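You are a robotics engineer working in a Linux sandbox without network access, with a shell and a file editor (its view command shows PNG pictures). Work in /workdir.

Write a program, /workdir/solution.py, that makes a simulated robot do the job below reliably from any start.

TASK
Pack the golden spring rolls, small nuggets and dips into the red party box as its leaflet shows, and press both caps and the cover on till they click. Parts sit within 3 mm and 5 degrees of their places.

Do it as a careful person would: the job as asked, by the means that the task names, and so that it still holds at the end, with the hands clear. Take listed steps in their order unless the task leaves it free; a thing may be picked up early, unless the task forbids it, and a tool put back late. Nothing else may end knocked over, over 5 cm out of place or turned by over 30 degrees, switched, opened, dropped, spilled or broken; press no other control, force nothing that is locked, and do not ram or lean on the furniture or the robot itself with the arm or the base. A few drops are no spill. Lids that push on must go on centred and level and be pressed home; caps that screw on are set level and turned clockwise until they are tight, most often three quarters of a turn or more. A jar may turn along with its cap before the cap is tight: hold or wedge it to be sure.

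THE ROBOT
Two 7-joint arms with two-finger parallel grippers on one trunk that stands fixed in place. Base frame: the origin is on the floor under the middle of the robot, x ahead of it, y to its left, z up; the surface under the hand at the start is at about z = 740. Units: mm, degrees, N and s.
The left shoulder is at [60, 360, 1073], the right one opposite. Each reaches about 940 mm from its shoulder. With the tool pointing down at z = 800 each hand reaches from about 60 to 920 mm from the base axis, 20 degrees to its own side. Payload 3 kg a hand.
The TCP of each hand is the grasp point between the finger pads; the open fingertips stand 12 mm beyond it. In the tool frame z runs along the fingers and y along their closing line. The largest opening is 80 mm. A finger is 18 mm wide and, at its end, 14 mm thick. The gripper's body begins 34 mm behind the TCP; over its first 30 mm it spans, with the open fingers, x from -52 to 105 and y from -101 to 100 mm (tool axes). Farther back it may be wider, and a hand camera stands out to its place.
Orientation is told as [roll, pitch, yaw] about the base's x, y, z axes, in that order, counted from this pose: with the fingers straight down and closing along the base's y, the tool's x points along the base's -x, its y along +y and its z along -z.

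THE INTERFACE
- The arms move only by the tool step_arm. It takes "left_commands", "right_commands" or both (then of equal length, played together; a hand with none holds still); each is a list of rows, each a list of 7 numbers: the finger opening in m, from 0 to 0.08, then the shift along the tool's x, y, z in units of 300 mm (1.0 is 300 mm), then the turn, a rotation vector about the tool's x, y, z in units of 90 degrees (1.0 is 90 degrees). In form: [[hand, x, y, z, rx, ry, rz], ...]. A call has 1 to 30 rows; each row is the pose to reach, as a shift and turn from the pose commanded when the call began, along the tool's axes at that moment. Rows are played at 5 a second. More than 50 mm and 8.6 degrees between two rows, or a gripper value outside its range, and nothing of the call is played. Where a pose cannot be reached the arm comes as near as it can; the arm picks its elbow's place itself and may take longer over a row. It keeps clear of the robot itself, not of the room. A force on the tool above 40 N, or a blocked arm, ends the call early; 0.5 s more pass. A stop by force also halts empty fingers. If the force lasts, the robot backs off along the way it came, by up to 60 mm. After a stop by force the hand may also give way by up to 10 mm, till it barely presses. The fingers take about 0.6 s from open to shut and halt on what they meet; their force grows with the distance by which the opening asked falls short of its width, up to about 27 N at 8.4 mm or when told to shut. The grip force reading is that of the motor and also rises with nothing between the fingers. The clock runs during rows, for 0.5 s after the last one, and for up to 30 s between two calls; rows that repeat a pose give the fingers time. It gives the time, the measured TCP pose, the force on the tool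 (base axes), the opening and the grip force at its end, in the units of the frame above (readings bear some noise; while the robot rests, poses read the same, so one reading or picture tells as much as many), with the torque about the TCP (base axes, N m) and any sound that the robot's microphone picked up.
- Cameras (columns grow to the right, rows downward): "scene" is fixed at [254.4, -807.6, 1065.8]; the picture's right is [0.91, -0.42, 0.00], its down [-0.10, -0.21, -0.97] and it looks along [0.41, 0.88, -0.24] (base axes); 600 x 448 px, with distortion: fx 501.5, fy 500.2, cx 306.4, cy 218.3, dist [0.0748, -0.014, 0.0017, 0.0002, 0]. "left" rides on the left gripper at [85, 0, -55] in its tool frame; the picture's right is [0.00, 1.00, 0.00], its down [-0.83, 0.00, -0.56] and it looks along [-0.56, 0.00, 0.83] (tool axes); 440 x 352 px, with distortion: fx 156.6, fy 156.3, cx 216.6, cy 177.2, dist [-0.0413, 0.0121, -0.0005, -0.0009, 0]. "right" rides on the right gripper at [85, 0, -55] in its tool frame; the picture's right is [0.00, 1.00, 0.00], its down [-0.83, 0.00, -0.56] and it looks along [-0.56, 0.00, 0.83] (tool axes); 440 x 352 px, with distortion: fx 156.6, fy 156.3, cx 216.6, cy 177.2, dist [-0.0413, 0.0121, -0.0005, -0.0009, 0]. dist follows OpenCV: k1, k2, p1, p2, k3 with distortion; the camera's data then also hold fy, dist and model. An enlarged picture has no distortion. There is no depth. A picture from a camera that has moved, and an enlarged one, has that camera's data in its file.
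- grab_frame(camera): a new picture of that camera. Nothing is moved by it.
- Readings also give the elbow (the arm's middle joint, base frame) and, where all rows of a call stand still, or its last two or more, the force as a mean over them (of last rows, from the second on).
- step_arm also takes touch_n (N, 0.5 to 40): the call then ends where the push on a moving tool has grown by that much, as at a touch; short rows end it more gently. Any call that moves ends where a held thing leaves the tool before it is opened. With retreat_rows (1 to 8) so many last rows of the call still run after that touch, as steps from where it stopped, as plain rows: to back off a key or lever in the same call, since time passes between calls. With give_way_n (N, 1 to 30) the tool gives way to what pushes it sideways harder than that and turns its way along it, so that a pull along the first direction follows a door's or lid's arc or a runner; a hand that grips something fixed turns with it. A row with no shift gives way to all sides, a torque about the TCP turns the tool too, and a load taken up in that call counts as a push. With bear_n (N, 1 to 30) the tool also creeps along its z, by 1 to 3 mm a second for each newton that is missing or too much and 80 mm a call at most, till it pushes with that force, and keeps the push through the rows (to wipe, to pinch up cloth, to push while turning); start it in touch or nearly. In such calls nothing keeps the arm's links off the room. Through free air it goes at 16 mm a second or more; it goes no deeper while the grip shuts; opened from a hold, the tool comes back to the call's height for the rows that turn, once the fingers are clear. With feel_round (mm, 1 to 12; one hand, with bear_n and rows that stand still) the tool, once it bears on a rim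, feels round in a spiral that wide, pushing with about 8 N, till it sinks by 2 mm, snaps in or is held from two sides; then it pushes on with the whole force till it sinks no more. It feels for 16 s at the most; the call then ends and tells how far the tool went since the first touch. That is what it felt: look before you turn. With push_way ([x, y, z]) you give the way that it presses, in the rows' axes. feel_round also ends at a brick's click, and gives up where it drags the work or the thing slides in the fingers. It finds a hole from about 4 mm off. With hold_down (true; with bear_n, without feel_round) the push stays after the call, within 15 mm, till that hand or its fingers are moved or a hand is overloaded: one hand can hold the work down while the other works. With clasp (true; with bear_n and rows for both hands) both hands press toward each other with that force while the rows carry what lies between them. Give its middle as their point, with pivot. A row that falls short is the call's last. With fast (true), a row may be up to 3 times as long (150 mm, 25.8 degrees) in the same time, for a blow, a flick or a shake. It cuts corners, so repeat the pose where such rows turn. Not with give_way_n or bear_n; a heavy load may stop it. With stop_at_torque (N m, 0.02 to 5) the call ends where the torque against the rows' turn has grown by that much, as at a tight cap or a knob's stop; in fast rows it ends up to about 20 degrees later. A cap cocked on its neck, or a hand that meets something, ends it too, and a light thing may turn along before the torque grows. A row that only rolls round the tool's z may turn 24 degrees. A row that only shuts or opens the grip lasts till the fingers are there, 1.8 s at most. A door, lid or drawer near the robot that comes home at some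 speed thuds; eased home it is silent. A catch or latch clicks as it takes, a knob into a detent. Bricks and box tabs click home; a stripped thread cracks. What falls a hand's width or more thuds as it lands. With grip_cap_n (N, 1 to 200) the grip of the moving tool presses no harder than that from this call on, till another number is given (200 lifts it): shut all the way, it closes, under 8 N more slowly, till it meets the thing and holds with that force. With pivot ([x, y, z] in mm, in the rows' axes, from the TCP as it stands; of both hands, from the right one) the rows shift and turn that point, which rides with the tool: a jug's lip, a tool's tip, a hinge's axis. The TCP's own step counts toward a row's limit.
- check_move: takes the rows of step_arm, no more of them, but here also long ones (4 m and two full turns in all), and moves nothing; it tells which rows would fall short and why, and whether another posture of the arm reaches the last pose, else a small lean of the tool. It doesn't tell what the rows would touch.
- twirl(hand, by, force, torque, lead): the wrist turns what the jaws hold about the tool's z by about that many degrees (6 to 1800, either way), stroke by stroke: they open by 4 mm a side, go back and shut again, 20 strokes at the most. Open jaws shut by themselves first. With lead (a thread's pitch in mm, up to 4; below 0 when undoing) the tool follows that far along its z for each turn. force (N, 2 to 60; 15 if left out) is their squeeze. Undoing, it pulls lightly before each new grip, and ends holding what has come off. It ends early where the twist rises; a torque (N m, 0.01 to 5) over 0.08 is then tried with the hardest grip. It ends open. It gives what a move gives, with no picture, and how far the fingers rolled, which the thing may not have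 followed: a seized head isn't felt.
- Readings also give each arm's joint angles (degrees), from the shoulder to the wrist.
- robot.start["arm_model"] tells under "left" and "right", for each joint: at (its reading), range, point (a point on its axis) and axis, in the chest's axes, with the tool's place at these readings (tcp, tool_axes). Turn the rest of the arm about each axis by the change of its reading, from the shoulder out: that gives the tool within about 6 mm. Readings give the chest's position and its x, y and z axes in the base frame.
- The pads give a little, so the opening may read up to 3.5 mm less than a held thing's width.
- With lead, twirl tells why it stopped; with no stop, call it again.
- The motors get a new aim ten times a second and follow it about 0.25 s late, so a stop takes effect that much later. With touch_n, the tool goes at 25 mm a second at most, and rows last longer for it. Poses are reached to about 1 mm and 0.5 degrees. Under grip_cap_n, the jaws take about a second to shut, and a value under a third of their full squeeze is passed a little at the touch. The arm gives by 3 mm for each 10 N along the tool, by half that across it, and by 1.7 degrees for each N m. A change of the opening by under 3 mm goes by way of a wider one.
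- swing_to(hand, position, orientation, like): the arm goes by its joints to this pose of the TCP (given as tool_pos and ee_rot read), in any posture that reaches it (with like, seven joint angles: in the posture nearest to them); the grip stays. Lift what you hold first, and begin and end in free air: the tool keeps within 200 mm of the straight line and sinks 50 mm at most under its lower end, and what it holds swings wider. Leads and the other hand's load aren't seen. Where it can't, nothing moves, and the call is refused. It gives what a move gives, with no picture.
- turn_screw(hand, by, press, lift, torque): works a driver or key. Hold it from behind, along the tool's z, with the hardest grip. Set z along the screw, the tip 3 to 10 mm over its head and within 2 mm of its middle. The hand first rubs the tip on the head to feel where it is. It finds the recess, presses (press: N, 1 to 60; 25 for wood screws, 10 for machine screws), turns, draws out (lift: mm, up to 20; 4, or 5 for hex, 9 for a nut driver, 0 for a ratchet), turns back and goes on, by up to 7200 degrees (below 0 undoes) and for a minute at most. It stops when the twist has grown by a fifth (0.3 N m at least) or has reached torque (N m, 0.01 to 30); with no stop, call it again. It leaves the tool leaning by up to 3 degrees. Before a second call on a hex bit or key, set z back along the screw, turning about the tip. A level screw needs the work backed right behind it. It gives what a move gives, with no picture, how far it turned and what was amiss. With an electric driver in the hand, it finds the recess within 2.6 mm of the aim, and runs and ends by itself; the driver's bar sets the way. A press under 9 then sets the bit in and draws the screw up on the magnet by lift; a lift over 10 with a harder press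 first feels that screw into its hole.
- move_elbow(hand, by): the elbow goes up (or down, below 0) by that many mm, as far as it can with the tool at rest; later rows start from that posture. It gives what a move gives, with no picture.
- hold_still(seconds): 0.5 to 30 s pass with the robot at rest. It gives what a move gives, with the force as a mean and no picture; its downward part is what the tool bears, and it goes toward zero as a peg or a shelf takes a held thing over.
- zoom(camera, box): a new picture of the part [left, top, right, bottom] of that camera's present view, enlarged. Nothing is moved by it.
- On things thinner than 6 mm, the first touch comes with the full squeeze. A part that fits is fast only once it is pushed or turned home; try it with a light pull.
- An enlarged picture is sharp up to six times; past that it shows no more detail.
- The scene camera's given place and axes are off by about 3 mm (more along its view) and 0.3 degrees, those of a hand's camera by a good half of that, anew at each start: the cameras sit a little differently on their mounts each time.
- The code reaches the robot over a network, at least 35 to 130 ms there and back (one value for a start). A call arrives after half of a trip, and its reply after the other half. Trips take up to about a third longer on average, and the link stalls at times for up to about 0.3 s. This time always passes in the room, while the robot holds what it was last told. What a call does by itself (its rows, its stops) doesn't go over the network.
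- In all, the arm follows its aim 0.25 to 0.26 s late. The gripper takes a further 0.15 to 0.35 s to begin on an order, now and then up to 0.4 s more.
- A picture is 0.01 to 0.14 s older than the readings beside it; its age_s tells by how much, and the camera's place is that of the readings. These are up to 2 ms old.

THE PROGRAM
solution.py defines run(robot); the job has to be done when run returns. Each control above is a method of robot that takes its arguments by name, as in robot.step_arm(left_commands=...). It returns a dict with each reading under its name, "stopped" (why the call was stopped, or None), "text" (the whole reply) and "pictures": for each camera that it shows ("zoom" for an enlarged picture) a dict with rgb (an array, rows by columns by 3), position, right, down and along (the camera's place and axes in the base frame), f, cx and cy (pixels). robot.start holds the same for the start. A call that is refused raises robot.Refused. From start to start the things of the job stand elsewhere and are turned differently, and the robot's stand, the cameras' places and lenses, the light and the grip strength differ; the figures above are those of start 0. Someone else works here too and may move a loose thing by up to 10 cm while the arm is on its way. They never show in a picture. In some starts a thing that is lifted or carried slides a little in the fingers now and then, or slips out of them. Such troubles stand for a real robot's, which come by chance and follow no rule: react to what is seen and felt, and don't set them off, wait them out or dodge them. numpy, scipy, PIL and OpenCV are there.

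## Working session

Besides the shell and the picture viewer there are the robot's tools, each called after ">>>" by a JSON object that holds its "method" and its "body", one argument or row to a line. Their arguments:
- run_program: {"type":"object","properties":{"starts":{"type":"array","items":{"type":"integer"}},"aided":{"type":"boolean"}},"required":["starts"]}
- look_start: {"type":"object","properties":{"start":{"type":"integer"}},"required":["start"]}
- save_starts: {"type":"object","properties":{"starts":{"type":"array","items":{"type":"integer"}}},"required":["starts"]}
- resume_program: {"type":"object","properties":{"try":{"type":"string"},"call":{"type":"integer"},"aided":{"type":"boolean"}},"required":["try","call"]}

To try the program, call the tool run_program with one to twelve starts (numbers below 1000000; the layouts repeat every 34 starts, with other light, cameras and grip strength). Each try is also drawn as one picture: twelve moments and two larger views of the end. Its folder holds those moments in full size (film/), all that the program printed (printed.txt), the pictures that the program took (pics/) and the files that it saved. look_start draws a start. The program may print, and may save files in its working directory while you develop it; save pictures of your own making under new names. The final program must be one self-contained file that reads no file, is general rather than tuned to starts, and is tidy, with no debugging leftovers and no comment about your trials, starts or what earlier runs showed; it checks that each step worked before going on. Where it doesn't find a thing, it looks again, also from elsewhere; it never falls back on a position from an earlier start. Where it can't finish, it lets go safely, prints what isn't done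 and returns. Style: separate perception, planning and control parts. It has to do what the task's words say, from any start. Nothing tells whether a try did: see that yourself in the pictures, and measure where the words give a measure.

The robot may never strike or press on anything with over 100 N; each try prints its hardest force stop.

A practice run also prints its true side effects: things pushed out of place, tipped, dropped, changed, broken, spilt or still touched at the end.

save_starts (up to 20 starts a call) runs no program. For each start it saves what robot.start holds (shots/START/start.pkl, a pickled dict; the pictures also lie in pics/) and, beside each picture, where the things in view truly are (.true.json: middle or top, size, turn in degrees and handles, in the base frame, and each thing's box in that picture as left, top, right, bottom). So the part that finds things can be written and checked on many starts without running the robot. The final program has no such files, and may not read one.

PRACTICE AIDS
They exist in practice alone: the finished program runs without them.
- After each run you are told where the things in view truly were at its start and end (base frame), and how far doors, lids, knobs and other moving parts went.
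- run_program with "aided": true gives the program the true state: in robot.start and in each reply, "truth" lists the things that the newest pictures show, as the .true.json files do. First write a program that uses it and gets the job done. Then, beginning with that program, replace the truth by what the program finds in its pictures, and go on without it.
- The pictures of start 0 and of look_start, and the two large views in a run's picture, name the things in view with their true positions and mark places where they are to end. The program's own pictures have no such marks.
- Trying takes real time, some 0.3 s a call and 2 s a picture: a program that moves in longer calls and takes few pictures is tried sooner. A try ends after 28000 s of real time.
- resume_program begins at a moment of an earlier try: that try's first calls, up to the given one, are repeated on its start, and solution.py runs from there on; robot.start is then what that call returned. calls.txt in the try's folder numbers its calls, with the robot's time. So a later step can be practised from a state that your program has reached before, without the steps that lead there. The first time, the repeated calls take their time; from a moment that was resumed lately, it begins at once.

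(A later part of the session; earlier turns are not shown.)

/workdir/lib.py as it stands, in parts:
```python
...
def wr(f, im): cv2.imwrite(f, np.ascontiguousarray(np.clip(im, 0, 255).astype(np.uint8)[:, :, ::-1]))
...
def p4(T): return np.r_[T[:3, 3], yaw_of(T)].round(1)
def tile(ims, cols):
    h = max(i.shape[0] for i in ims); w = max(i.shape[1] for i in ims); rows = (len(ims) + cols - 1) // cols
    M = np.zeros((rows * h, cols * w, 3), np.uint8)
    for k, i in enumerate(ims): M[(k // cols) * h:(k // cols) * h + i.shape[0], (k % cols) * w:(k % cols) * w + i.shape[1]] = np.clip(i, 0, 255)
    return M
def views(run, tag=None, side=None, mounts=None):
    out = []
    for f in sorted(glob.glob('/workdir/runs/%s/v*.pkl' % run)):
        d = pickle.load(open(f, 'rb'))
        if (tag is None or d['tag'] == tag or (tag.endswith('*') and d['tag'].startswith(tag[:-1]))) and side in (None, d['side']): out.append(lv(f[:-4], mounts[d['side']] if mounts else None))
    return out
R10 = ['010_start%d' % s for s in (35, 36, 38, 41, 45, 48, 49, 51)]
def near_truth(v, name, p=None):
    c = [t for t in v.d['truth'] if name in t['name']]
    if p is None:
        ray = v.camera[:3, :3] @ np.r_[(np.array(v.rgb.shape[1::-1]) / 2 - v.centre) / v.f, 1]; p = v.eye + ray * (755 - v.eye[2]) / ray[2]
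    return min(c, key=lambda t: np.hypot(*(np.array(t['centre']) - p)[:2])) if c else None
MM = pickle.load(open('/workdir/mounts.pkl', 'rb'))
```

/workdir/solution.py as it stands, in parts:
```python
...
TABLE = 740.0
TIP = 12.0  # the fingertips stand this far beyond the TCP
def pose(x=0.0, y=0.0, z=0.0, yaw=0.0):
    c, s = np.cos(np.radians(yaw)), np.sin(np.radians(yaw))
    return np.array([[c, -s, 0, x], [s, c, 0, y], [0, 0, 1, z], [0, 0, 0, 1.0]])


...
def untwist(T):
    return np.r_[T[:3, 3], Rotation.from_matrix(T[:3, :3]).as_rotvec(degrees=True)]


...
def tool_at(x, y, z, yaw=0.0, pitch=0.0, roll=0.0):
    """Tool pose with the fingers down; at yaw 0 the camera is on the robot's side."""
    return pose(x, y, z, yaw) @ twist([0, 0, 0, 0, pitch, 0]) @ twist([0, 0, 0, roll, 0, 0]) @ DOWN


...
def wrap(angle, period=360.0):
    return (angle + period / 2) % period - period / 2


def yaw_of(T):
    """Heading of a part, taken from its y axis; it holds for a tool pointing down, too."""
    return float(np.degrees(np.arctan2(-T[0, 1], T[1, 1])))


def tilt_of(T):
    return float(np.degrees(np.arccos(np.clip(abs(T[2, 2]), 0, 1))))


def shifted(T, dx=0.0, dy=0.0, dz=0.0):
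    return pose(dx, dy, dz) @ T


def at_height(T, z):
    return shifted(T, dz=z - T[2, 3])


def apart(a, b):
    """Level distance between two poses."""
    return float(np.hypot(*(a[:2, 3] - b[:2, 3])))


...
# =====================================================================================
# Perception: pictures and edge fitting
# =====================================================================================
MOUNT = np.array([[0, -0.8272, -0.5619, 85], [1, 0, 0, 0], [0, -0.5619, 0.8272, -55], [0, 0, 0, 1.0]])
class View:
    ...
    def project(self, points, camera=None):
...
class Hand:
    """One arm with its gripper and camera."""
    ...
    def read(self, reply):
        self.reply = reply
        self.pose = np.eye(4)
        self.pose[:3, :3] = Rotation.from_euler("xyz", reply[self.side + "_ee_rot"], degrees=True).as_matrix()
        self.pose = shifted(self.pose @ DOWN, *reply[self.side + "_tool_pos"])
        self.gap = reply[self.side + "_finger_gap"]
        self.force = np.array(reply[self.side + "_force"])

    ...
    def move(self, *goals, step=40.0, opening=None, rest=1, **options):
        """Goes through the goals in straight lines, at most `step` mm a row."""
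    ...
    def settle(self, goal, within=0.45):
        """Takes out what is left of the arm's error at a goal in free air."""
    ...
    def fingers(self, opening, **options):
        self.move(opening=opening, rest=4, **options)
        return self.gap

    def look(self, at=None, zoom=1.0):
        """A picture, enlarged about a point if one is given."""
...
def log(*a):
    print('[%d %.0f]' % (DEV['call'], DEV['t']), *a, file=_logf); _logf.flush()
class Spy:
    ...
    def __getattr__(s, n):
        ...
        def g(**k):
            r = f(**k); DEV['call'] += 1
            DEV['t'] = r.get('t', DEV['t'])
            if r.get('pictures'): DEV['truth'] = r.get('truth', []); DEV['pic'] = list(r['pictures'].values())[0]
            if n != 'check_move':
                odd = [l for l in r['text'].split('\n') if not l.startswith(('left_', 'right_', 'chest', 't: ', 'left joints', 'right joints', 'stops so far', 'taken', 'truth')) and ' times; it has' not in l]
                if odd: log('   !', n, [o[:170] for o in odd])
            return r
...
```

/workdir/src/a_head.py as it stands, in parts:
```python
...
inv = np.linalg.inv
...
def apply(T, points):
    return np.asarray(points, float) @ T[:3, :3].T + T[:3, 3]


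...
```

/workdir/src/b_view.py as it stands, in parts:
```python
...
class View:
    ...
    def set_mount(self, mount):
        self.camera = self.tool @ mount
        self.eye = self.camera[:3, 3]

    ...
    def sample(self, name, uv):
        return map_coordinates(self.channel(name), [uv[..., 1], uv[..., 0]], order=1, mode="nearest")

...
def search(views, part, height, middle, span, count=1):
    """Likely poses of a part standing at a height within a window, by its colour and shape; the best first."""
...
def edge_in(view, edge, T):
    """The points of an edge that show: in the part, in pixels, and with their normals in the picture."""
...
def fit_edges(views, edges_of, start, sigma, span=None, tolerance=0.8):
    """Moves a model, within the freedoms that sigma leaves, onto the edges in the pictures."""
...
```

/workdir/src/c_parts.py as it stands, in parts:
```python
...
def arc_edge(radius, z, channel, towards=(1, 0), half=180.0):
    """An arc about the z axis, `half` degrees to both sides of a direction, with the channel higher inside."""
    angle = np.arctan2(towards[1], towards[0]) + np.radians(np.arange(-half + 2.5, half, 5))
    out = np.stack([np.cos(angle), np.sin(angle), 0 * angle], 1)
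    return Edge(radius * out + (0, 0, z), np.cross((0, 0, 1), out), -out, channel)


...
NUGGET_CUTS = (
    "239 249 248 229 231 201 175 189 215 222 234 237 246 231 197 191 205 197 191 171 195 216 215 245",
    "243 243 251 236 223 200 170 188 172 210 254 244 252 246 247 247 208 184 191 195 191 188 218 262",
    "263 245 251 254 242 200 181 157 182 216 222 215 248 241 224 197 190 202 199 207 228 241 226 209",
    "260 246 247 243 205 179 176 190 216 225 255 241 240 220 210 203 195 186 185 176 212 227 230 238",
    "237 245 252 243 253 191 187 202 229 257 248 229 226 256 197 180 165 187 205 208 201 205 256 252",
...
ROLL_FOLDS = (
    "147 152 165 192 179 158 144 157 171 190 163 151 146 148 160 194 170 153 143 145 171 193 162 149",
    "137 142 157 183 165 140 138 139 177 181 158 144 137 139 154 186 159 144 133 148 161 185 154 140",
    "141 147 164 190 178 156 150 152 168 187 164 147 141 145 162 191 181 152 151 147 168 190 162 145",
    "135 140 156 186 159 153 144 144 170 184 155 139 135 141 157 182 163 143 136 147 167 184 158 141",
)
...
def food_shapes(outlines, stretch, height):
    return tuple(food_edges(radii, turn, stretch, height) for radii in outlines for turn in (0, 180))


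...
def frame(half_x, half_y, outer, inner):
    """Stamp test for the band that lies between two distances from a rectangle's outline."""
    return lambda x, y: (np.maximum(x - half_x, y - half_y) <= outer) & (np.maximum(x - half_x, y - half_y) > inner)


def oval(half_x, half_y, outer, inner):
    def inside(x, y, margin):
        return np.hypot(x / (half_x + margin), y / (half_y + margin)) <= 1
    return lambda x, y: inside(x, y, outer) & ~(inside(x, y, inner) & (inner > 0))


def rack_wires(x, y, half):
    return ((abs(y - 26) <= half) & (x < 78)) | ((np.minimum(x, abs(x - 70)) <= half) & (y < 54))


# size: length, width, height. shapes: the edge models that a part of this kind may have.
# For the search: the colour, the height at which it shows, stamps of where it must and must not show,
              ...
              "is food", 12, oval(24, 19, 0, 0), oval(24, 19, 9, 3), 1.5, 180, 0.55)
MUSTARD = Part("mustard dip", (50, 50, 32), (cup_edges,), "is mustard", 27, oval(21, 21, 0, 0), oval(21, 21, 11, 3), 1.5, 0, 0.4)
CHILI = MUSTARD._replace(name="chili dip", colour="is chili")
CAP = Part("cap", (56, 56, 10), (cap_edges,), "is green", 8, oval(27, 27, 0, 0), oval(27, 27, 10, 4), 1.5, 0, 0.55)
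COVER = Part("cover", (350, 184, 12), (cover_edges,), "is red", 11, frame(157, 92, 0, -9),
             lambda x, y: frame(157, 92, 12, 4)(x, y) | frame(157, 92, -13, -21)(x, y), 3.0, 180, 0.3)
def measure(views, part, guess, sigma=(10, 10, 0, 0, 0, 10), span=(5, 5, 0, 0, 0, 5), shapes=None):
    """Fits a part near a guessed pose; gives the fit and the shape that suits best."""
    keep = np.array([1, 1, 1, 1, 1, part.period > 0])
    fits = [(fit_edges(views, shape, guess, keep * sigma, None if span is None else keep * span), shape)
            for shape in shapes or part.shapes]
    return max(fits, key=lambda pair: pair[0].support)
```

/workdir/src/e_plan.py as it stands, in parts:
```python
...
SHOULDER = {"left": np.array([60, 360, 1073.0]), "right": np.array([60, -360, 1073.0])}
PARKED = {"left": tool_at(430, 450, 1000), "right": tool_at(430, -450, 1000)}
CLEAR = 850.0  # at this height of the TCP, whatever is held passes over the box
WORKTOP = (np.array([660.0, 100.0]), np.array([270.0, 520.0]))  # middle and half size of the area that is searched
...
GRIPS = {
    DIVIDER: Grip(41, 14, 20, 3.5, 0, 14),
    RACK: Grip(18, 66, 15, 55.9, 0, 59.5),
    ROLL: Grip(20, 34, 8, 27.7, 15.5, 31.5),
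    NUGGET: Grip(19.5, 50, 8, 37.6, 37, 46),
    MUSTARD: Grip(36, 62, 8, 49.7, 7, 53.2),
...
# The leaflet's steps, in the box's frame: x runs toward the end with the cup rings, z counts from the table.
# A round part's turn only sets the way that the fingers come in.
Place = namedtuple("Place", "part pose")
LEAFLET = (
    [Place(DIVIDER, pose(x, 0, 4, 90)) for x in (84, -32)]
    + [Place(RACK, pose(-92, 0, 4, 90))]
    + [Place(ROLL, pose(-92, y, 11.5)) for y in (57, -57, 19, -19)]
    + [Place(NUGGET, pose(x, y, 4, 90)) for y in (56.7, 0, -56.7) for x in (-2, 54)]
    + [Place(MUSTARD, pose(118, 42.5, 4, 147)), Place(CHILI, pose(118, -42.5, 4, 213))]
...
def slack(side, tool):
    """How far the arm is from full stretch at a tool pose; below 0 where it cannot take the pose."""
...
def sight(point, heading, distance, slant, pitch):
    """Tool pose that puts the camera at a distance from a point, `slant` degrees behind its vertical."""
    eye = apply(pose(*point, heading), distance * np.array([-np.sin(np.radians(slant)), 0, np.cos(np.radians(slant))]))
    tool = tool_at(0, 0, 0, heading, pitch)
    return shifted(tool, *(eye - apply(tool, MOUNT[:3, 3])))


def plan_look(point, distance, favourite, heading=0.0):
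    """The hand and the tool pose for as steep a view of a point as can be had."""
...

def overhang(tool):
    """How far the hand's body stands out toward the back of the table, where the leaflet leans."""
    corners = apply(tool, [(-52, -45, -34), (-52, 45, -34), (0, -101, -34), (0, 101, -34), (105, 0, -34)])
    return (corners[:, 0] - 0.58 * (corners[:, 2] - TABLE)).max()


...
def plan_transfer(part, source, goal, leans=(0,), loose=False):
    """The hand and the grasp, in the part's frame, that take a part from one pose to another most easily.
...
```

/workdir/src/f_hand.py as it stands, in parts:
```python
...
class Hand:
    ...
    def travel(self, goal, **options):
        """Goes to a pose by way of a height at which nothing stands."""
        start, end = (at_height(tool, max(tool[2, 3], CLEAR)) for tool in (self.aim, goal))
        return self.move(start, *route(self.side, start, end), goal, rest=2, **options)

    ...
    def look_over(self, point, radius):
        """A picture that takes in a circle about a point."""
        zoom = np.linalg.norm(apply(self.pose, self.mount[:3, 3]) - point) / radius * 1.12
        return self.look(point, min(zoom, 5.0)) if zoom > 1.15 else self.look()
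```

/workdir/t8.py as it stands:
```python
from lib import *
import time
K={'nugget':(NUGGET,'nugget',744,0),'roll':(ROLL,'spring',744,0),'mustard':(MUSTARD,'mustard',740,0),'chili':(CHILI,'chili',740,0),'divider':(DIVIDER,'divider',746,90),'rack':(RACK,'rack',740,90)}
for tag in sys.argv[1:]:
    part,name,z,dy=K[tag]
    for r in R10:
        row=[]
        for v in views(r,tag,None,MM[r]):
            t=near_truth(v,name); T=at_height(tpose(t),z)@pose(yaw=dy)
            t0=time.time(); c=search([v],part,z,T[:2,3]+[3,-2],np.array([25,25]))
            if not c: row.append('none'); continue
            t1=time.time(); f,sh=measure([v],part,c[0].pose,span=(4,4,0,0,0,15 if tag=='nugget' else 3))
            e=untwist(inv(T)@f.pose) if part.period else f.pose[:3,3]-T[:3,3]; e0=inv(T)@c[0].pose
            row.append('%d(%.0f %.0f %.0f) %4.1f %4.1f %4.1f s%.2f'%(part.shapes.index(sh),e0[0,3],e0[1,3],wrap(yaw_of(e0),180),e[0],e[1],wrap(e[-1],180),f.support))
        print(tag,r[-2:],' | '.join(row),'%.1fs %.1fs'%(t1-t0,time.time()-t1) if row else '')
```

```bash
cd /workdir && cat >> lib.py <<'EOF'
def overlay(v, shape, T, s=2, col=(0, 255, 255)):
    im = cv2.resize(v.raw, None, fx=s, fy=s, interpolation=cv2.INTER_CUBIC)
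    for e in shape(apply(inv(T), v.eye)):
        for u in edge_in(v, e, T)[1]: cv2.circle(im, tuple(np.rint((u + .5) * s - .5).astype(int).tolist()), 1, col, -1)
    return im
EOF
cat > t11.py <<'EOF'
from lib import *
ims=[]
vs=views('008_start0','caps')+views('008_start0','cover')
for v,part,mid in ((vs[1],CAP,(830,-160)),(vs[2],COVER,(670,490)),(vs[3],COVER,(670,490))):
    for s in search([v],part,740,np.array(mid),np.array([80,80]),2):
        f,sh=measure([v],part,s.pose); print(part.name,round(s.score,2),p4(s.pose),p4(f.pose),f.support,f.spread)
        im=overlay(v,sh,f.pose,1.7)
    ims.append(im)
v=views('010_start36','survey',None,MM['010_start36'])[1]
s=search([v],COVER,740,np.array([700,490]),np.array([80,80]))[0]; f,sh=measure([v],COVER,s.pose); print(f.support); ims.append(overlay(v,sh,f.pose,1.7))
wr('viz/a.png',tile(ims,2))
EOF
python3 t11.py
```

```text
cap 1.0 [ 811.5 -141.   740.     0. ] [ 812.1 -141.5  740.    -0. ] 1.0 [0.13 0.12 0.   0.   0.   0.  ]
cap 0.94 [ 901.5 -223.5  740.     0. ] [ 902.2 -224.2  740.    -0. ] 1.0 [0.16 0.13 0.   0.   0.   0.  ]
cover 0.77 [674. 482. 740.   0.] [673.1 482.2 740.   -0.2] 0.8428874734607219 [0.14 0.04 0.   0.   0.   0.03]
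cover 0.71 [674. 482. 740.   0.] [673.6 482.1 740.   -0.2] 0.9549763033175356 [0.09 0.05 0.   0.   0.   0.03]
0.8641975308641975
```

View /workdir/viz/a.png

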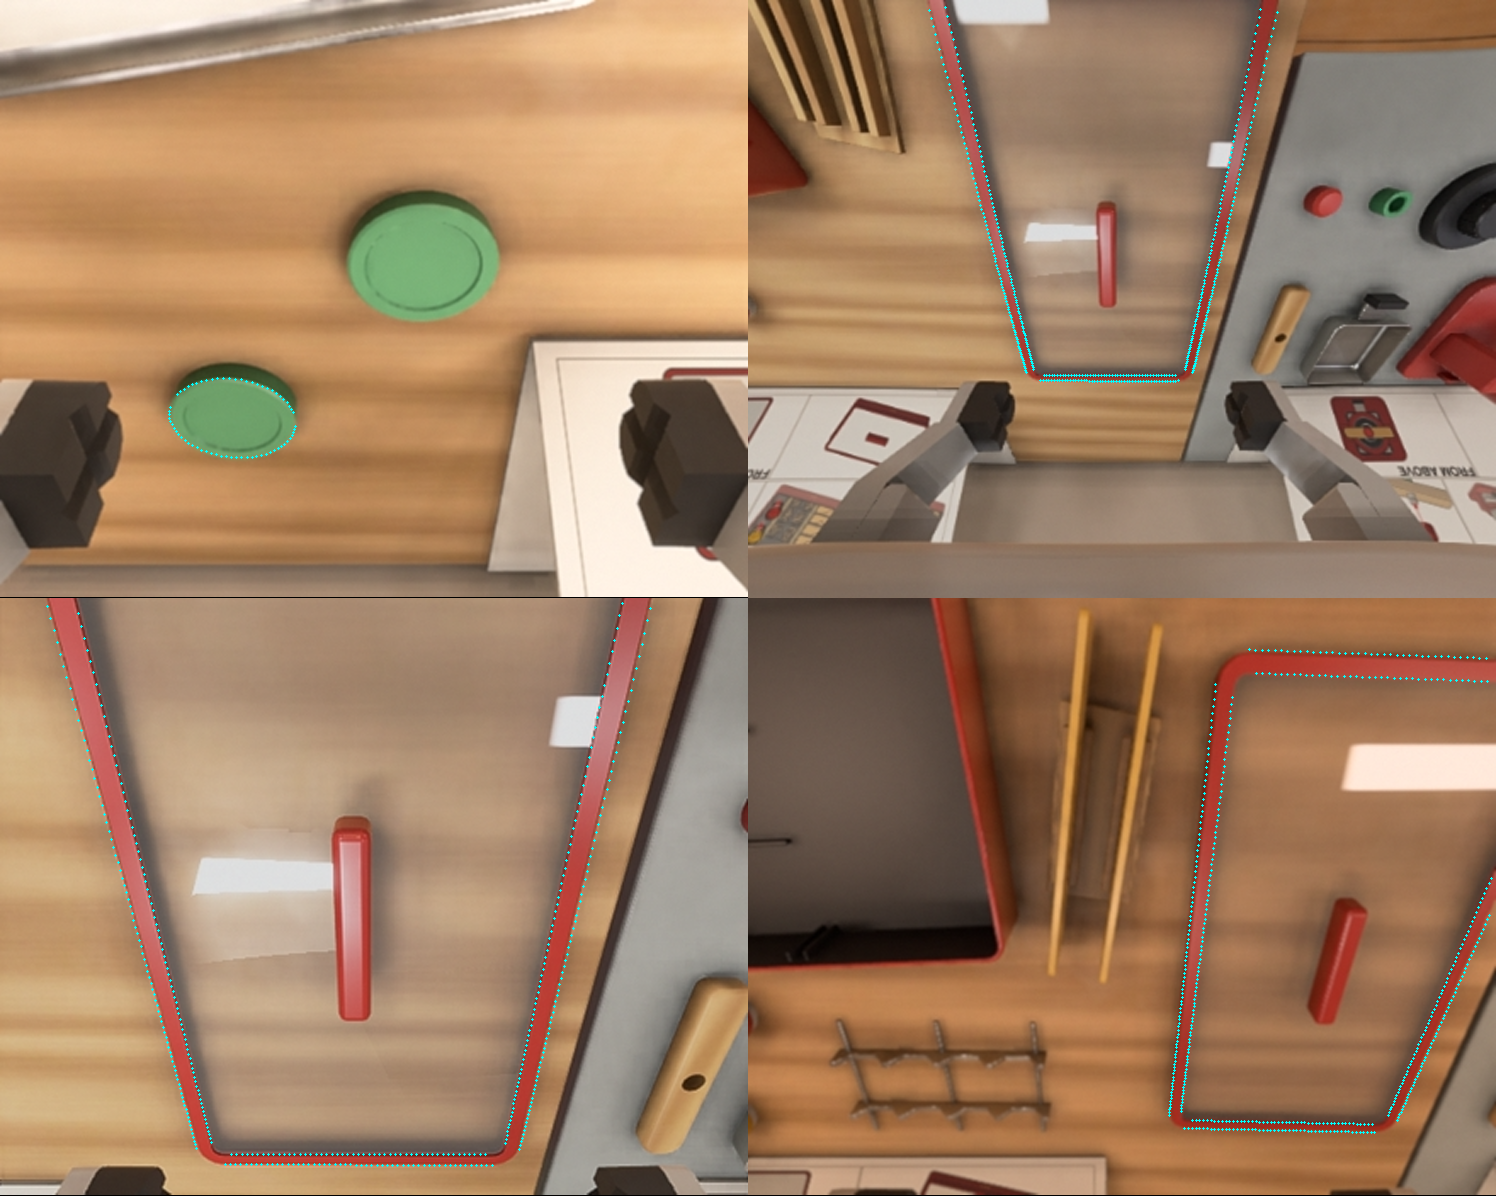

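```bash
cd /workdir && cat > mk.sh <<'EOF'
#!/bin/bash
# ./mk.sh          final build;   ./mk.sh dev [more]   with the development hooks
cd /workdir
if [ $# = 0 ]; then cat src/[a-h]_*.py | grep -v '# DEV$' > solution.py
else cat src/[a-h]_*.py > solution.py; for f in "$@"; do cat src/$f.py >> solution.py; done; fi
python3 -m py_compile solution.py
EOF
python3 - <<'EOF'
s=open('src/e_plan.py').read()
s=s.replace('''Place = namedtuple("Place", "part pose")''','''Place = namedtuple("Place", "part pose aside", defaults=[0.0])''')
s=s.replace("[Place(ROLL, pose(-92, y, 11.5)) for y in (57, -57, 19, -19)]","[Place(ROLL, pose(-92, y, 11.5), aside) for y, aside in ((57, -2.2), (19, 0), (-57, 2.2), (-19, 0))]")
s=s.replace('''# A round part's turn only sets the way that the fingers come in.
''','''# A round part's turn only sets the way that the fingers come in. aside: how far along y from its place a part
# is let go, to slide home by itself.
''')
open('src/e_plan.py','w').write(s)
s=open('src/c_parts.py').read()
s=s.replace('COVER = Part("cover", (350, 184, 12)','COVER = Part("cover", (350, 184, 34)')
open('src/c_parts.py','w').write(s)
EOF
cat > src/g_scout.py <<'EOF'


# =====================================================================================
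# Control: looking for things
# =====================================================================================

Piece = namedtuple("Piece", "part pose shape view")
LEVELS = np.array([0.0, 4.0, 6.0]) + TABLE  # the table; the tray and the box's floor; the dividers' stand


class Unfinished(Exception):
    """A step that could not be done."""


class Scout:
    """Moves the hands' cameras to find and measure things, and keeps track of the box."""

    def __init__(self, robot):
        self.hands = {side: Hand(robot, side) for side in SHOULDER}
        self.hand = self.hands["right"]
        self.overview, self.sightings, self.surveys = [], {}, 0
        self.box = None
        self.packed = []

    def use(self, side):
        """Gives the table to one hand and parks the other."""
        for other in self.hands.values():
            if other.side != side and apart(other.pose, PARKED[other.side]) > 20:
                other.travel(PARKED[other.side])
        self.hand = self.hands[side]
        return self.hand

    def face(self, point, distance, heading=0.0):
        """Brings a camera over a point; tells whether one could be brought there."""
        plan = plan_look(point, distance, self.hand.side, heading)
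        return plan is not None and self.use(plan[0]).travel(plan[1], opening=80)

    def survey(self):
        """Takes pictures of the whole worktop, each time from other places."""
        DEV['tag'] = 'survey'  # DEV
        dx, dy = ((0, 0), (35, -60), (-35, 60))[self.surveys % 3]
        stations = [(530, -250), (780, -250), (780, 100), (530, 100), (530, 440), (780, 440)]
        self.overview, self.sightings = [], {}
        self.surveys += 1
        for x, y in stations:
            point = np.array([x + dx, y + dy, TABLE + 10])
            self.hand = self.hands["right" if y < 0 else "left"]
            if self.face(point, 290):
                self.overview.append(self.hand.look_over(point, 200))

    def find_box(self):
        for _ in range(3):
            for sighting in search(self.overview, BOX, TABLE, *WORKTOP, 2):
                self.face(sighting.pose[:3, 3], 300)
                DEV['tag'] = 'box'  # DEV
                view = self.hand.look()
                fit, _ = measure([view], BOX, sighting.pose, span=(12, 12, 0, 0, 0, 4), tolerance=2.0)
                log('box', sighting.score, p4(fit.pose), fit.support)  # DEV
                if fit.support > 0.6:
                    self.box = fit.pose @ pose(yaw=180 * (ring_end(view, fit.pose) < 0))
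                    return
            self.survey()
        raise Unfinished("the box was not found")

    def calibrate(self, side):
        """Finds how a hand's camera is mounted, from pictures of the box."""
        for _ in range(3):
            hand, views = self.use(side), []
            DEV['tag'] = 'cal'  # DEV
            for tool in plan_calibration(side, self.box):
                if hand.travel(tool, opening=80):
                    views.append(hand.look())
            mount, fit = calibrate(views, self.box)
            log('mount', side, len(views), untwist(inv(MOUNT) @ mount), p4(fit.pose), fit.support)  # DEV
            if fit.support > 0.7:
                hand.mount, self.box = mount, at_height(fit.pose, TABLE)
                return
            self.survey()
            self.find_box()
        raise Unfinished("the %s camera could not be calibrated" % side)

    def see_box(self):
        """Measures the box from where the hand is; tells whether it showed well enough."""
        view = self.hand.look()
        for span in (None, (14, 14, 0, 0, 0, 5)):
            fit, _ = measure([view], BOX, self.box, (3, 3, 0, 0, 0, 1.5) if span is None else (20, 20, 0, 0, 0, 8), span)
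            log('  box', view.name, p4(inv(self.box) @ fit.pose), '%.2f' % fit.support, fit.spread[[0, 1, 5]] * 10)  # DEV
            if fit.support > 0.55 and fit.spread[:2].max() < 0.3:
                self.box = fit.pose
                return True
        return False

    def follow_box(self):
        """Finds the box again from high above, with whatever the hand holds."""
        for heading in (0, 40, -40):
            self.hand.travel(sight(self.box[:3, 3], heading, 330, 8, 10))
            view = self.hand.look()
            for sighting in search([view], BOX, TABLE, self.box[:2, 3], np.array([130, 130])):
                turn = 180 * (abs(wrap(yaw_of(sighting.pose) - yaw_of(self.box))) > 90)
                fit, _ = measure([view], BOX, sighting.pose @ pose(yaw=turn), span=(8, 8, 0, 0, 0, 3))
                log('  follow box', view.name, p4(fit.pose), fit.support)  # DEV
                if fit.support > 0.55:
                    self.box = fit.pose
                    return
        raise Unfinished("the box was lost from sight")

    def is_packed(self, part, where):
        return any(place.part is part and apart(self.box @ place.pose, where) < 12 for place in self.packed)

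    def look_closely(self, part, guess, span=25.0):
        """The part that lies near a guessed pose, or None."""
        middle = guess[:3, 3] + (0, 0, part.face)
        if not self.face(middle, 150 + part.size[0] / 3):
            return None
        DEV['tag'] = 'close ' + part.name  # DEV
        view = self.hand.look_over(middle, part.size[0] / 2 + span)
        for sighting in search([view], part, guess[2, 3], guess[:2, 3], np.array([span, span]), 2):
            fit, shape = measure([view], part, sighting.pose)
            log('  close', part.name, view.name, '%.2f' % sighting.score, p4(fit.pose), '%.2f' % fit.support, part.shapes.index(shape), versus(part, fit.pose))  # DEV
            if fit.support > part.proof and not self.is_packed(part, fit.pose):
                return Piece(part, fit.pose, shape, view)
        return None

    def find(self, part):
        """A part of this kind that is not packed yet."""
        for _ in range(3):
            if part not in self.sightings:
                self.sightings[part] = search(self.overview, part, TABLE + part.rest, *WORKTOP, 8)
                log('sightings', part.name, [(round(s.score, 2), *p4(s.pose)[[0, 1]].tolist()) for s in self.sightings[part]])  # DEV
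            while self.sightings[part]:
                guess = self.sightings[part].pop(0).pose
                piece = None if self.is_packed(part, guess) else self.look_closely(part, guess)
                if piece:
                    return piece
            self.survey()
        raise Unfinished("no %s was found" % part.name)
EOF
cat > src/h_pack.py <<'EOF'


# =====================================================================================
# Control: packing
# =====================================================================================

Hold = namedtuple("Hold", "hand piece offset")  # offset: the part's pose in the tool's frame
RIM = TABLE + 52


class Packer:
    def __init__(self, robot):
        self.scout = Scout(robot)
        self.vacant = []  # where parts have been taken from

    def aim_grasp(self, piece, plan):
        """Looks again from over the grasp; gives the part's pose, or None if it is no longer there."""
        hand, part = self.scout.use(plan.side), piece.part
        tool = plan.source @ plan.grasp
        hand.travel(tool @ pose(z=-60 - part.size[0] / 6), opening=80)
        DEV['tag'] = 'over ' + part.name  # DEV
        views = [hand.look_over(piece.pose[:3, 3] + (0, 0, part.face), part.size[0] / 2 + 15), piece.view]
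        fit, _ = measure(views, part, piece.pose, (3, 3, 3, 0, 0, 3), None, [piece.shape])
        level = LEVELS[abs(LEVELS - fit.pose[2, 3]).argmin()]
        log('  over z', '%.1f' % fit.pose[2, 3], '%.2f' % fit.spread[2])  # DEV
        fit, _ = measure(views, part, at_height(fit.pose, level), (3, 3, 0, 0, 0, 3), None, [piece.shape])
        alone, _ = measure(views[:1], part, fit.pose, (3, 3, 0, 0, 0, 3), None, [piece.shape])
        log('  over', views[0].name, p4(fit.pose), '%.2f' % fit.support, versus(part, fit.pose), 'alone %.2f' % alone.support, p4(inv(fit.pose) @ alone.pose))  # DEV
        if alone.support < 0.75 * part.proof or apart(alone.pose, fit.pose) > 2.5:
            return None
        return fit.pose if part.period else pose(*fit.pose[:3, 3], yaw_of(plan.source))

    def pick(self, piece, plan):
        """Takes a part up; gives the hold, or None."""
        part, grip = piece.part, GRIPS[piece.part]
        source = self.aim_grasp(piece, plan)
        if source is None:
            return None
        hand, tool = self.scout.hand, source @ plan.grasp
        hand.move(shifted(tool, dz=22), opening=grip.opening, rest=2)
        hand.settle(shifted(tool, dz=22))
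        if hand.move(tool, step=3.5, touch_n=3):
            log('  at grasp', untwist(inv(tool) @ hand.pose), hand.force)  # DEV
            snap(hand, 'open', part, source)  # DEV
            hand.fingers(0, grip_cap_n=grip.force)
            log('  gap', hand.gap, hand.force)  # DEV
            snap(hand, 'shut', part, source)  # DEV
            if abs(hand.gap - grip.width) < 3 and hand.move(shifted(tool, dz=25), step=8, rest=0):
                self.vacant.append(source)
                return Hold(hand, piece._replace(pose=source), inv(plan.grasp))
            hand.fingers(grip.opening)
        log('  pick failed', untwist(inv(tool) @ hand.pose), hand.force)  # DEV
        hand.move(at_height(hand.aim, CLEAR))
        return None

    def holds(self, hold):
        return abs(hold.hand.gap - GRIPS[hold.piece.part].width) < 3

    def lower(self, hold, seat, drop, entry):
        """Brings the held part down on a seat, or to `drop` over it; gives how far short it ended."""
        hand = hold.hand
        tool = shifted(seat, dz=drop) @ inv(hold.offset)
        above = shifted(tool, dz=entry - seat[2, 3] - drop)
        hand.move(above, rest=2)
        hand.settle(above)
        if hand.move(tool if drop else shifted(tool, dz=-4), step=3, touch_n=3) and drop:
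            hand.settle(tool)
        log('  down', untwist(inv(tool) @ hand.pose), hand.force)  # DEV
        return hand.pose[2, 3] - tool[2, 3]

    def let_go(self, hold):
        hand = hold.hand
        hand.fingers(GRIPS[hold.piece.part].let_go)
        log('  let go', hand.gap, hand.force)  # DEV
        hand.move(shifted(hand.aim, dz=24), step=8, rest=0)
        hand.move(at_height(hand.aim, CLEAR), rest=0)

    def put(self, hold, place):
        scout, hand, part = self.scout, hold.hand, place.part
        def seat():
            return scout.box @ pose(y=place.aside) @ place.pose
        for _ in range(3):
            hand.travel(at_height(seat() @ inv(hold.offset), CLEAR + 10))
            if not self.holds(hold):
                log('  LOST')  # DEV
                return False
            DEV['tag'] = 'hover ' + part.name  # DEV
            before = scout.box
            if not scout.see_box():
                scout.follow_box()
            if apart(before, scout.box) < 10:
                break
        snap(hand, 'held', part, hand.pose @ hold.offset)  # DEV
        short = self.lower(hold, seat(), GRIPS[part].drop, RIM + 5)
        if part in (CAP, COVER):  # DEV
            probe(hand, 18)  # DEV
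        self.let_go(hold)
        return True

    def bring_near(self, piece):
        """Sets a part that is too far for an upright grasp down where another one has been."""
        spots = sorted(self.vacant, key=lambda spot: apart(spot, piece.pose))
        for spot in spots:
            if apart(spot, self.scout.box) > 200 and max(slack(side, spot @ tool_at(0, 0, 20)) for side in SHOULDER) > 25:
                plan = plan_transfer(piece.part, piece.pose, spot, range(5, 41, 5), loose=True)
                if plan:
                    log('  bring near', plan.side, p4(plan.source), p4(plan.goal), tilt_of(plan.grasp))  # DEV
                    hold = self.pick(piece, plan)
                    if hold:
                        self.vacant.pop()
                        hold.hand.travel(at_height(plan.goal @ plan.grasp, CLEAR))
                        self.lower(hold, plan.goal, 0, plan.goal[2, 3] + 12)
                        self.let_go(hold)
                        return self.scout.look_closely(piece.part, plan.goal)
                    return None
        raise Unfinished("the %s is out of reach" % piece.part.name)

    def inspect(self, place, shape):
        """The part at a place, in the box's frame, or None."""
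        scout, part = self.scout, place.part
        middle = apply(scout.box @ place.pose, (0, 0, part.face))
        scout.face(middle, 200)
        DEV['tag'] = 'check ' + part.name  # DEV
        if not scout.see_box():
            scout.follow_box()
        view = scout.hand.look_over(middle, part.size[0] / 2 + 20)
        fit, _ = measure([view], part, scout.box @ place.pose, span=(8, 8, 0, 0, 0, 6), shapes=[shape])
        log('  CHECK', view.name, p4(inv(scout.box @ place.pose) @ fit.pose), '%.2f' % fit.support, versus(part, scout.box @ place.pose, True))  # DEV
        return inv(scout.box) @ fit.pose if fit.support > 0.75 * part.proof else None

    def drag(self, part, start, goal):
        """Slides a piece of food into place under the shut fingertips."""
        hand = self.scout.hand
        touch = tool_at(0, 0, part.size[2] + TIP, 90)
        if slack(hand.side, start @ touch) < 0:
            touch = touch @ pose(yaw=180)
        hand.travel(shifted(start @ touch, dz=15), opening=0)
        hand.settle(shifted(start @ touch, dz=15))
        hand.move(shifted(start @ touch, dz=-4), step=2, touch_n=2)
        log('  drag touch', untwist(inv(start @ touch) @ hand.pose), hand.force)  # DEV
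        hand.move(rest=5, bear_n=4)
        hand.move(at_height(goal @ touch, hand.aim[2, 3]), step=1, rest=3, bear_n=4)
        log('  drag end', untwist(inv(goal @ touch) @ hand.pose), hand.force)  # DEV
        hand.move(at_height(hand.aim, CLEAR), rest=0)

    def pack(self, place):
        scout, part = self.scout, place.part
        for _ in range(4):
            piece = scout.find(part)
            plan = plan_transfer(part, piece.pose, scout.box @ place.pose)
            if plan is None:
                piece = self.bring_near(piece)
                plan = piece and plan_transfer(part, piece.pose, scout.box @ place.pose)
            log('plan', plan and (plan.side, p4(plan.source @ plan.grasp), p4(plan.goal @ plan.grasp)))  # DEV
            hold = plan and self.pick(piece, plan)
            if hold and self.put(hold, place):
                lies = self.inspect(place, piece.shape)
                if part in (CAP, COVER):  # DEV
                    dev_press(self, place)  # DEV
                for _ in range(3):
                    if part in (ROLL, NUGGET) and lies is not None and (apart(lies, place.pose) > 1.8 or abs(yaw_of(inv(place.pose) @ lies)) > 3):
                        self.drag(part, scout.box @ lies, scout.box @ place.pose)
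                        lies = self.inspect(place, piece.shape)
                scout.packed.append(place)
                return
            scout.sightings.pop(part, None)
        raise Unfinished("the %s could not be placed" % part.name)


def run(robot):
    robot = Spy(robot)  # DEV
    packer = Packer(robot)
    scout = packer.scout
    try:
        scout.survey()
        scout.find_box()
        for side in ("right", "left"):
            scout.calibrate(side)
        for place in dev_places(LEAFLET):
            log('==', place.part.name, p4(place.pose))  # DEV
            packer.pack(place)
    except Unfinished as trouble:
        print("Not finished:", trouble)
EOF
cat > src/dev.py <<'EOF'


# ---- development harness
import pickle as _pk, time as _time
np.set_printoptions(precision=1, suppress=True, linewidth=200)
DEV = dict(n=0, tag='', truth=[], t=0, call=0)
_logf = open('log.txt', 'w')
def log(*a):
    print('[%d %.0f]' % (DEV['call'], DEV['t']), *a, file=_logf); _logf.flush()
class Spy:
    def __init__(s, r): s._r = r; s.start = r.start; s.Refused = r.Refused; DEV['truth'] = r.start.get('truth', [])
    def __getattr__(s, n):
        f = getattr(s._r, n)
        def g(**k):
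            r = f(**k); DEV['call'] += 1
            DEV['t'] = r.get('t', DEV['t'])
            if r.get('pictures'): DEV['truth'] = r.get('truth', []); DEV['pic'] = list(r['pictures'].values())[0]
            if n != 'check_move':
                odd = [l for l in r['text'].split('\n') if not l.startswith(('left_', 'right_', 'chest', 't: ', 'left joints', 'right joints', 'stops so far', 'taken', 'truth')) and ' times; it has' not in l]
                odd = [o.replace('the force on the tool changed by as much as was asked; the commanded pose', 'TOUCH')[:40 if 'as much as was asked' in o else 220] for o in odd]
                if odd: log('   !', odd)
            return r
        return g
_look = Hand.look
def _look2(self, *a, **k):
    v = _look(self, *a, **k); DEV['n'] += 1; v.name = 'v%03d' % DEV['n']
    pic = {k: x for k, x in DEV['pic'].items() if k != 'rgb'}
    _pk.dump(dict(pic=pic, tool=v.tool, mount=self.mount, gap=v.gap, side=self.side, tag=DEV['tag'], truth=DEV['truth'], call=DEV['call'], balance=self.balance, extra=DEV.pop('extra', None)), open(v.name + '.pkl', 'wb'))
    cv2.imwrite(v.name + '.png', DEV['pic']['rgb'][:, :, ::-1])
    return v
Hand.look = _look2
def tpose(t): return pose(*t['centre'], t['yaw'])
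def truths(name): return [t for t in DEV['truth'] if name in t['name']]
def p4(T): return np.r_[T[:3, 3], yaw_of(T)].round(1)
_NAME = {'roll': 'spring', 'mustard dip': 'mustard', 'chili dip': 'chili'}
def versus(part, T, full=False):
    c = [t for t in truths(_NAME.get(part.name, part.name)) if 'stand' not in t['name']]
    if not c: return 'T?'
    t = min(c, key=lambda t: np.linalg.norm(np.array(t['centre']) - T[:3, 3]))
    e = p4(inv(T) @ shifted(tpose(t), dz=-t['size'][2] / 2) @ pose(yaw=90 * (part in (DIVIDER, RACK)))); e[3] = wrap(e[3], 180) * (part.period > 0)
    return 'T%s t%d' % (e, t['tilt'])
def snap(hand, tag, part, T):
    DEV['tag'] = tag + ' ' + part.name; DEV['extra'] = T
    v = hand.look_over(hand.pose[:3, 3] + (0, 0, -5), part.size[0] / 2 + 12); log('  snap', tag, v.name, versus(part, T), hand.gap)
def probe(hand, top):
    for _ in range(14):
        hand.move(shifted(hand.aim, dz=-1.0 if abs(hand.force[2]) < 10 else -1.5), rest=2); log('    probe', hand.pose[:3, 3], hand.force, hand.gap)
        if abs(hand.force[2]) > top: break
    hand.move(shifted(hand.pose, dz=0.5))
def dev_press(p, place):
    h = p.scout.hand; tool = p.scout.box @ place.pose @ tool_at(0, 0, place.part.size[2] + 12)
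    tool = tool_at(*tool[:3, 3])
    h.travel(shifted(tool, dz=20), opening=0, grip_cap_n=200); h.move(shifted(tool, dz=-6), step=2, touch_n=3); log('  press touch', h.pose[:3, 3])
    probe(h, 30); h.move(at_height(h.aim, CLEAR)); p.inspect(place, place.part.shapes[0])
def dev_places(places): return places
EOF
python3 - <<'EOF'
s=open('src/c_parts.py').read()
a=s.index('# size: length')
s=s[:a]+'''# size: length, width, height. shapes: the edge models that a part of this kind may have. proof: the share of a
# model's edges that must be found. rest: how far over the table such a part is laid out.
# For the search: the colour, the height at which it shows, stamps of where it must and must not show,
# the map's grain, the turn after which the part looks alike (0 if round) and the least score of a find.
Part = namedtuple("Part", "name size shapes proof rest colour face on off grain period likeness")

BOX = Part("box", (340, 176, 52), (box_edges,), 0.6, 0,
           "is black", 52, frame(150, 85, 0, -9), frame(150, 85, 9, 0), 3.0, 180, 0.35)
DIVIDER = Part("divider", (169, 3.5, 44), (divider_edges,), 0.7, 6,
               "is gold", 44, frame(84, 1.7, 0, -9), frame(84, 1.7, 8, 2.5), 1.5, 180, 0.35)
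RACK = Part("rack", (170, 109, 18), (rack_edges,), 0.4, 0,
            "is steel", 9, lambda x, y: rack_wires(x, y, 2), lambda x, y: rack_wires(x, y, 12) & ~rack_wires(x, y, 6),
            1.5, 180, 0.25)
ROLL = Part("roll", (100, 29, 23), food_shapes(ROLL_FOLDS, 3.5, 23), 0.7, 4,
            "is food", 13, frame(49, 13, 0, -20), frame(49, 13, 9, 3), 2.0, 180, 0.5)
NUGGET = Part("nugget", (50, 39, 21), food_shapes(NUGGET_CUTS, 1, 21), 0.62, 4,
              "is food", 12, oval(24, 19, 0, 0), oval(24, 19, 9, 3), 1.5, 180, 0.55)
MUSTARD = Part("mustard dip", (50, 50, 32), (cup_edges,), 0.7, 0,
               "is mustard", 27, oval(21, 21, 0, 0), oval(21, 21, 11, 3), 1.5, 0, 0.4)
CHILI = MUSTARD._replace(name="chili dip", colour="is chili")
CAP = Part("cap", (56, 56, 10), (cap_edges,), 0.7, 0,
           "is green", 8, oval(27, 27, 0, 0), oval(27, 27, 10, 4), 1.5, 0, 0.55)
COVER = Part("cover", (350, 184, 34), (cover_edges,), 0.6, 0,
             "is red", 11, frame(157, 92, 0, -9),
             lambda x, y: frame(157, 92, 12, 4)(x, y) | frame(157, 92, -13, -21)(x, y), 3.0, 180, 0.35)


def measure(views, part, guess, sigma=(10, 10, 0, 0, 0, 10), span=(4, 4, 0, 0, 0, 3), shapes=None, tolerance=0.8):
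    """Fits a part near a guessed pose; gives the fit and the shape that suits best."""
    if span is not None:
        span = np.array(span) * (1, 1, 1, 1, 1, (part.period > 0) * max(250 / part.size[0], 1))
    sigma = np.array(sigma) * (1, 1, 1, 1, 1, part.period > 0)
    fits = [(fit_edges(views, shape, guess, sigma, span, tolerance), shape) for shape in shapes or part.shapes]
    return max(fits, key=lambda pair: pair[0].support)


def ring_end(view, box):
    """Positive if the cup rings lie toward the box's x, negative if they lie the other way."""
    def contrast(x):
        total = 0.0
        for y in (-42.5, 42.5):
            ring = [view.sample("green", view.project(apply(box @ pose(x, y), arc_edge(radius, 10, "").points)))
                    for radius in (18, 23.5, 26)]
            total += np.median(ring[0] / np.minimum(ring[1], ring[2]))
        return total
    return contrast(118) - contrast(-118)
'''
open('src/c_parts.py','w').write(s)
s=open('src/e_plan.py').read()
s=s.replace('''def overhang''','''def plan_calibration(side, box):
    """Tool poses from which the box shows at different headings, distances and slants."""
    tools = [tool_at(*apply(box, (x, y, z)), heading, pitch) for x, y, z, heading, pitch in
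             ((0, 0, 260, 0, 15), (0, 10, 130, 0, 15), (0, -20, 150, 0, -15), (20, 0, 190, -70, 15),
              (20, 0, 190, 90, 15), (200 if side == "right" else -200, 0, 260, 0, 0))]
    return [tool for tool in tools if slack(side, tool) > 5]


def overhang''')
open('src/e_plan.py','w').write(s)
EOF
sed -i 's/span=(4,4,0,0,0,15 if tag==.nugget. else 3)/span=(4,4,0,0,0,3)/' t8.py
cat > t11.py <<'EOF'
from lib import *
for r in R10:
    out=[]
    for side in ('left','right'):
        v=views(r,'cal',side,MM[r])[0]; v.set_mount(MOUNT)
        s=search([v],BOX,740,*WORKTOP,2); f,_=measure([v],BOX,s[0].pose,span=(12,12,0,0,0,4),tolerance=2.)
        b=at_height(tpose(near_truth(v,'box')),740)
        out+=[[round(x.score,2) for x in s],p4(inv(b)@f.pose),round(f.support,2),round(ring_end(v,f.pose@pose(yaw=180*(abs(yaw_of(inv(b)@f.pose))>90))),2)]
    print(r,*out)
EOF
python3 t11.py
```

```text
010_start35 [np.float64(0.67)] [-1.3  0.5  0.   0.2] 1.0 0.83 [np.float64(0.66)] [-1.7 -0.4  0.   0.4] 1.0 0.82
010_start36 [np.float64(0.62)] [0.4 3.5 0.  0.2] 1.0 0.98 [np.float64(0.62)] [ 2.7 -0.7  0.   0.4] 1.0 1.08
010_start38 [np.float64(0.62)] [-0.7 -0.5  0.   0.1] 1.0 0.87 [np.float64(0.64)] [1.7 1.7 0.  0.1] 0.84 0.35
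010_start41 [np.float64(0.68)] [-0.8  1.   0.  -0.5] 0.9 0.69 [np.float64(0.68)] [-0.9  4.   0.  -0.4] 1.0 1.0
010_start45 [np.float64(0.66)] [-2.4 -0.4  0.   0.4] 1.0 0.81 [np.float64(0.72)] [-2.5  0.7  0.   0.5] 1.0 0.83
010_start48 [np.float64(0.67), np.float64(0.36)] [ 3.4 -1.4  0.  -0.3] 1.0 0.83 [np.float64(0.63), np.float64(0.43)] [-0.4 -0.8  0.  -0.1] 0.94 1.49
010_start49 [np.float64(0.75)] [-0.4 -1.8  0.   0. ] 1.0 1.11 [np.float64(0.75)] [1.2 1.4 0.  0.2] 1.0 1.49
010_start51 [np.float64(0.65)] [  -1.5    0.9    0.  -179.5] 1.0 1.19 [np.float64(0.58), np.float64(0.37)] [   0.3    1.8    0.  -179.6] 0.82 1.27
```

```bash
cd /workdir && python3 - <<'EOF'
s=open('src/c_parts.py').read()
s=s.replace('''                    for radius in (18, 23.5, 26)]
            total += np.median(ring[0] / np.minimum(ring[1], ring[2]))''','''                    for radius in (15, 21, 23, 25, 27, 29)]
            total += np.median(ring[0] / np.min(ring[1:], 0))''')
open('src/c_parts.py','w').write(s)
EOF
python3 t11.py | sed 's/np.float64//g' | cut -c1-150; ./mk.sh dev; python3 -m pyflakes solution.py 2>/dev/null
```

```text
010_start35 [(0.67)] [-1.3  0.5  0.   0.2] 1.0 1.19 [(0.66)] [-1.7 -0.4  0.   0.4] 1.0 1.24
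010_start36 [(0.62)] [0.4 3.5 0.  0.2] 1.0 1.12 [(0.62)] [ 2.7 -0.7  0.   0.4] 1.0 1.24
010_start38 [(0.62)] [-0.7 -0.5  0.   0.1] 1.0 1.08 [(0.64)] [1.7 1.7 0.  0.1] 0.84 0.98
010_start41 [(0.68)] [-0.8  1.   0.  -0.5] 0.9 0.83 [(0.68)] [-0.9  4.   0.  -0.4] 1.0 1.4
010_start45 [(0.66)] [-2.4 -0.4  0.   0.4] 1.0 1.11 [(0.72)] [-2.5  0.7  0.   0.5] 1.0 1.13
010_start48 [(0.67), (0.36)] [ 3.4 -1.4  0.  -0.3] 1.0 0.98 [(0.63), (0.43)] [-0.4 -0.8  0.  -0.1] 0.94 1.8
010_start49 [(0.75)] [-0.4 -1.8  0.   0. ] 1.0 1.29 [(0.75)] [1.2 1.4 0.  0.2] 1.0 1.71
010_start51 [(0.65)] [  -1.5    0.9    0.  -179.5] 1.0 1.62 [(0.58), (0.37)] [   0.3    1.8    0.  -179.6] 0.82 1.55
```

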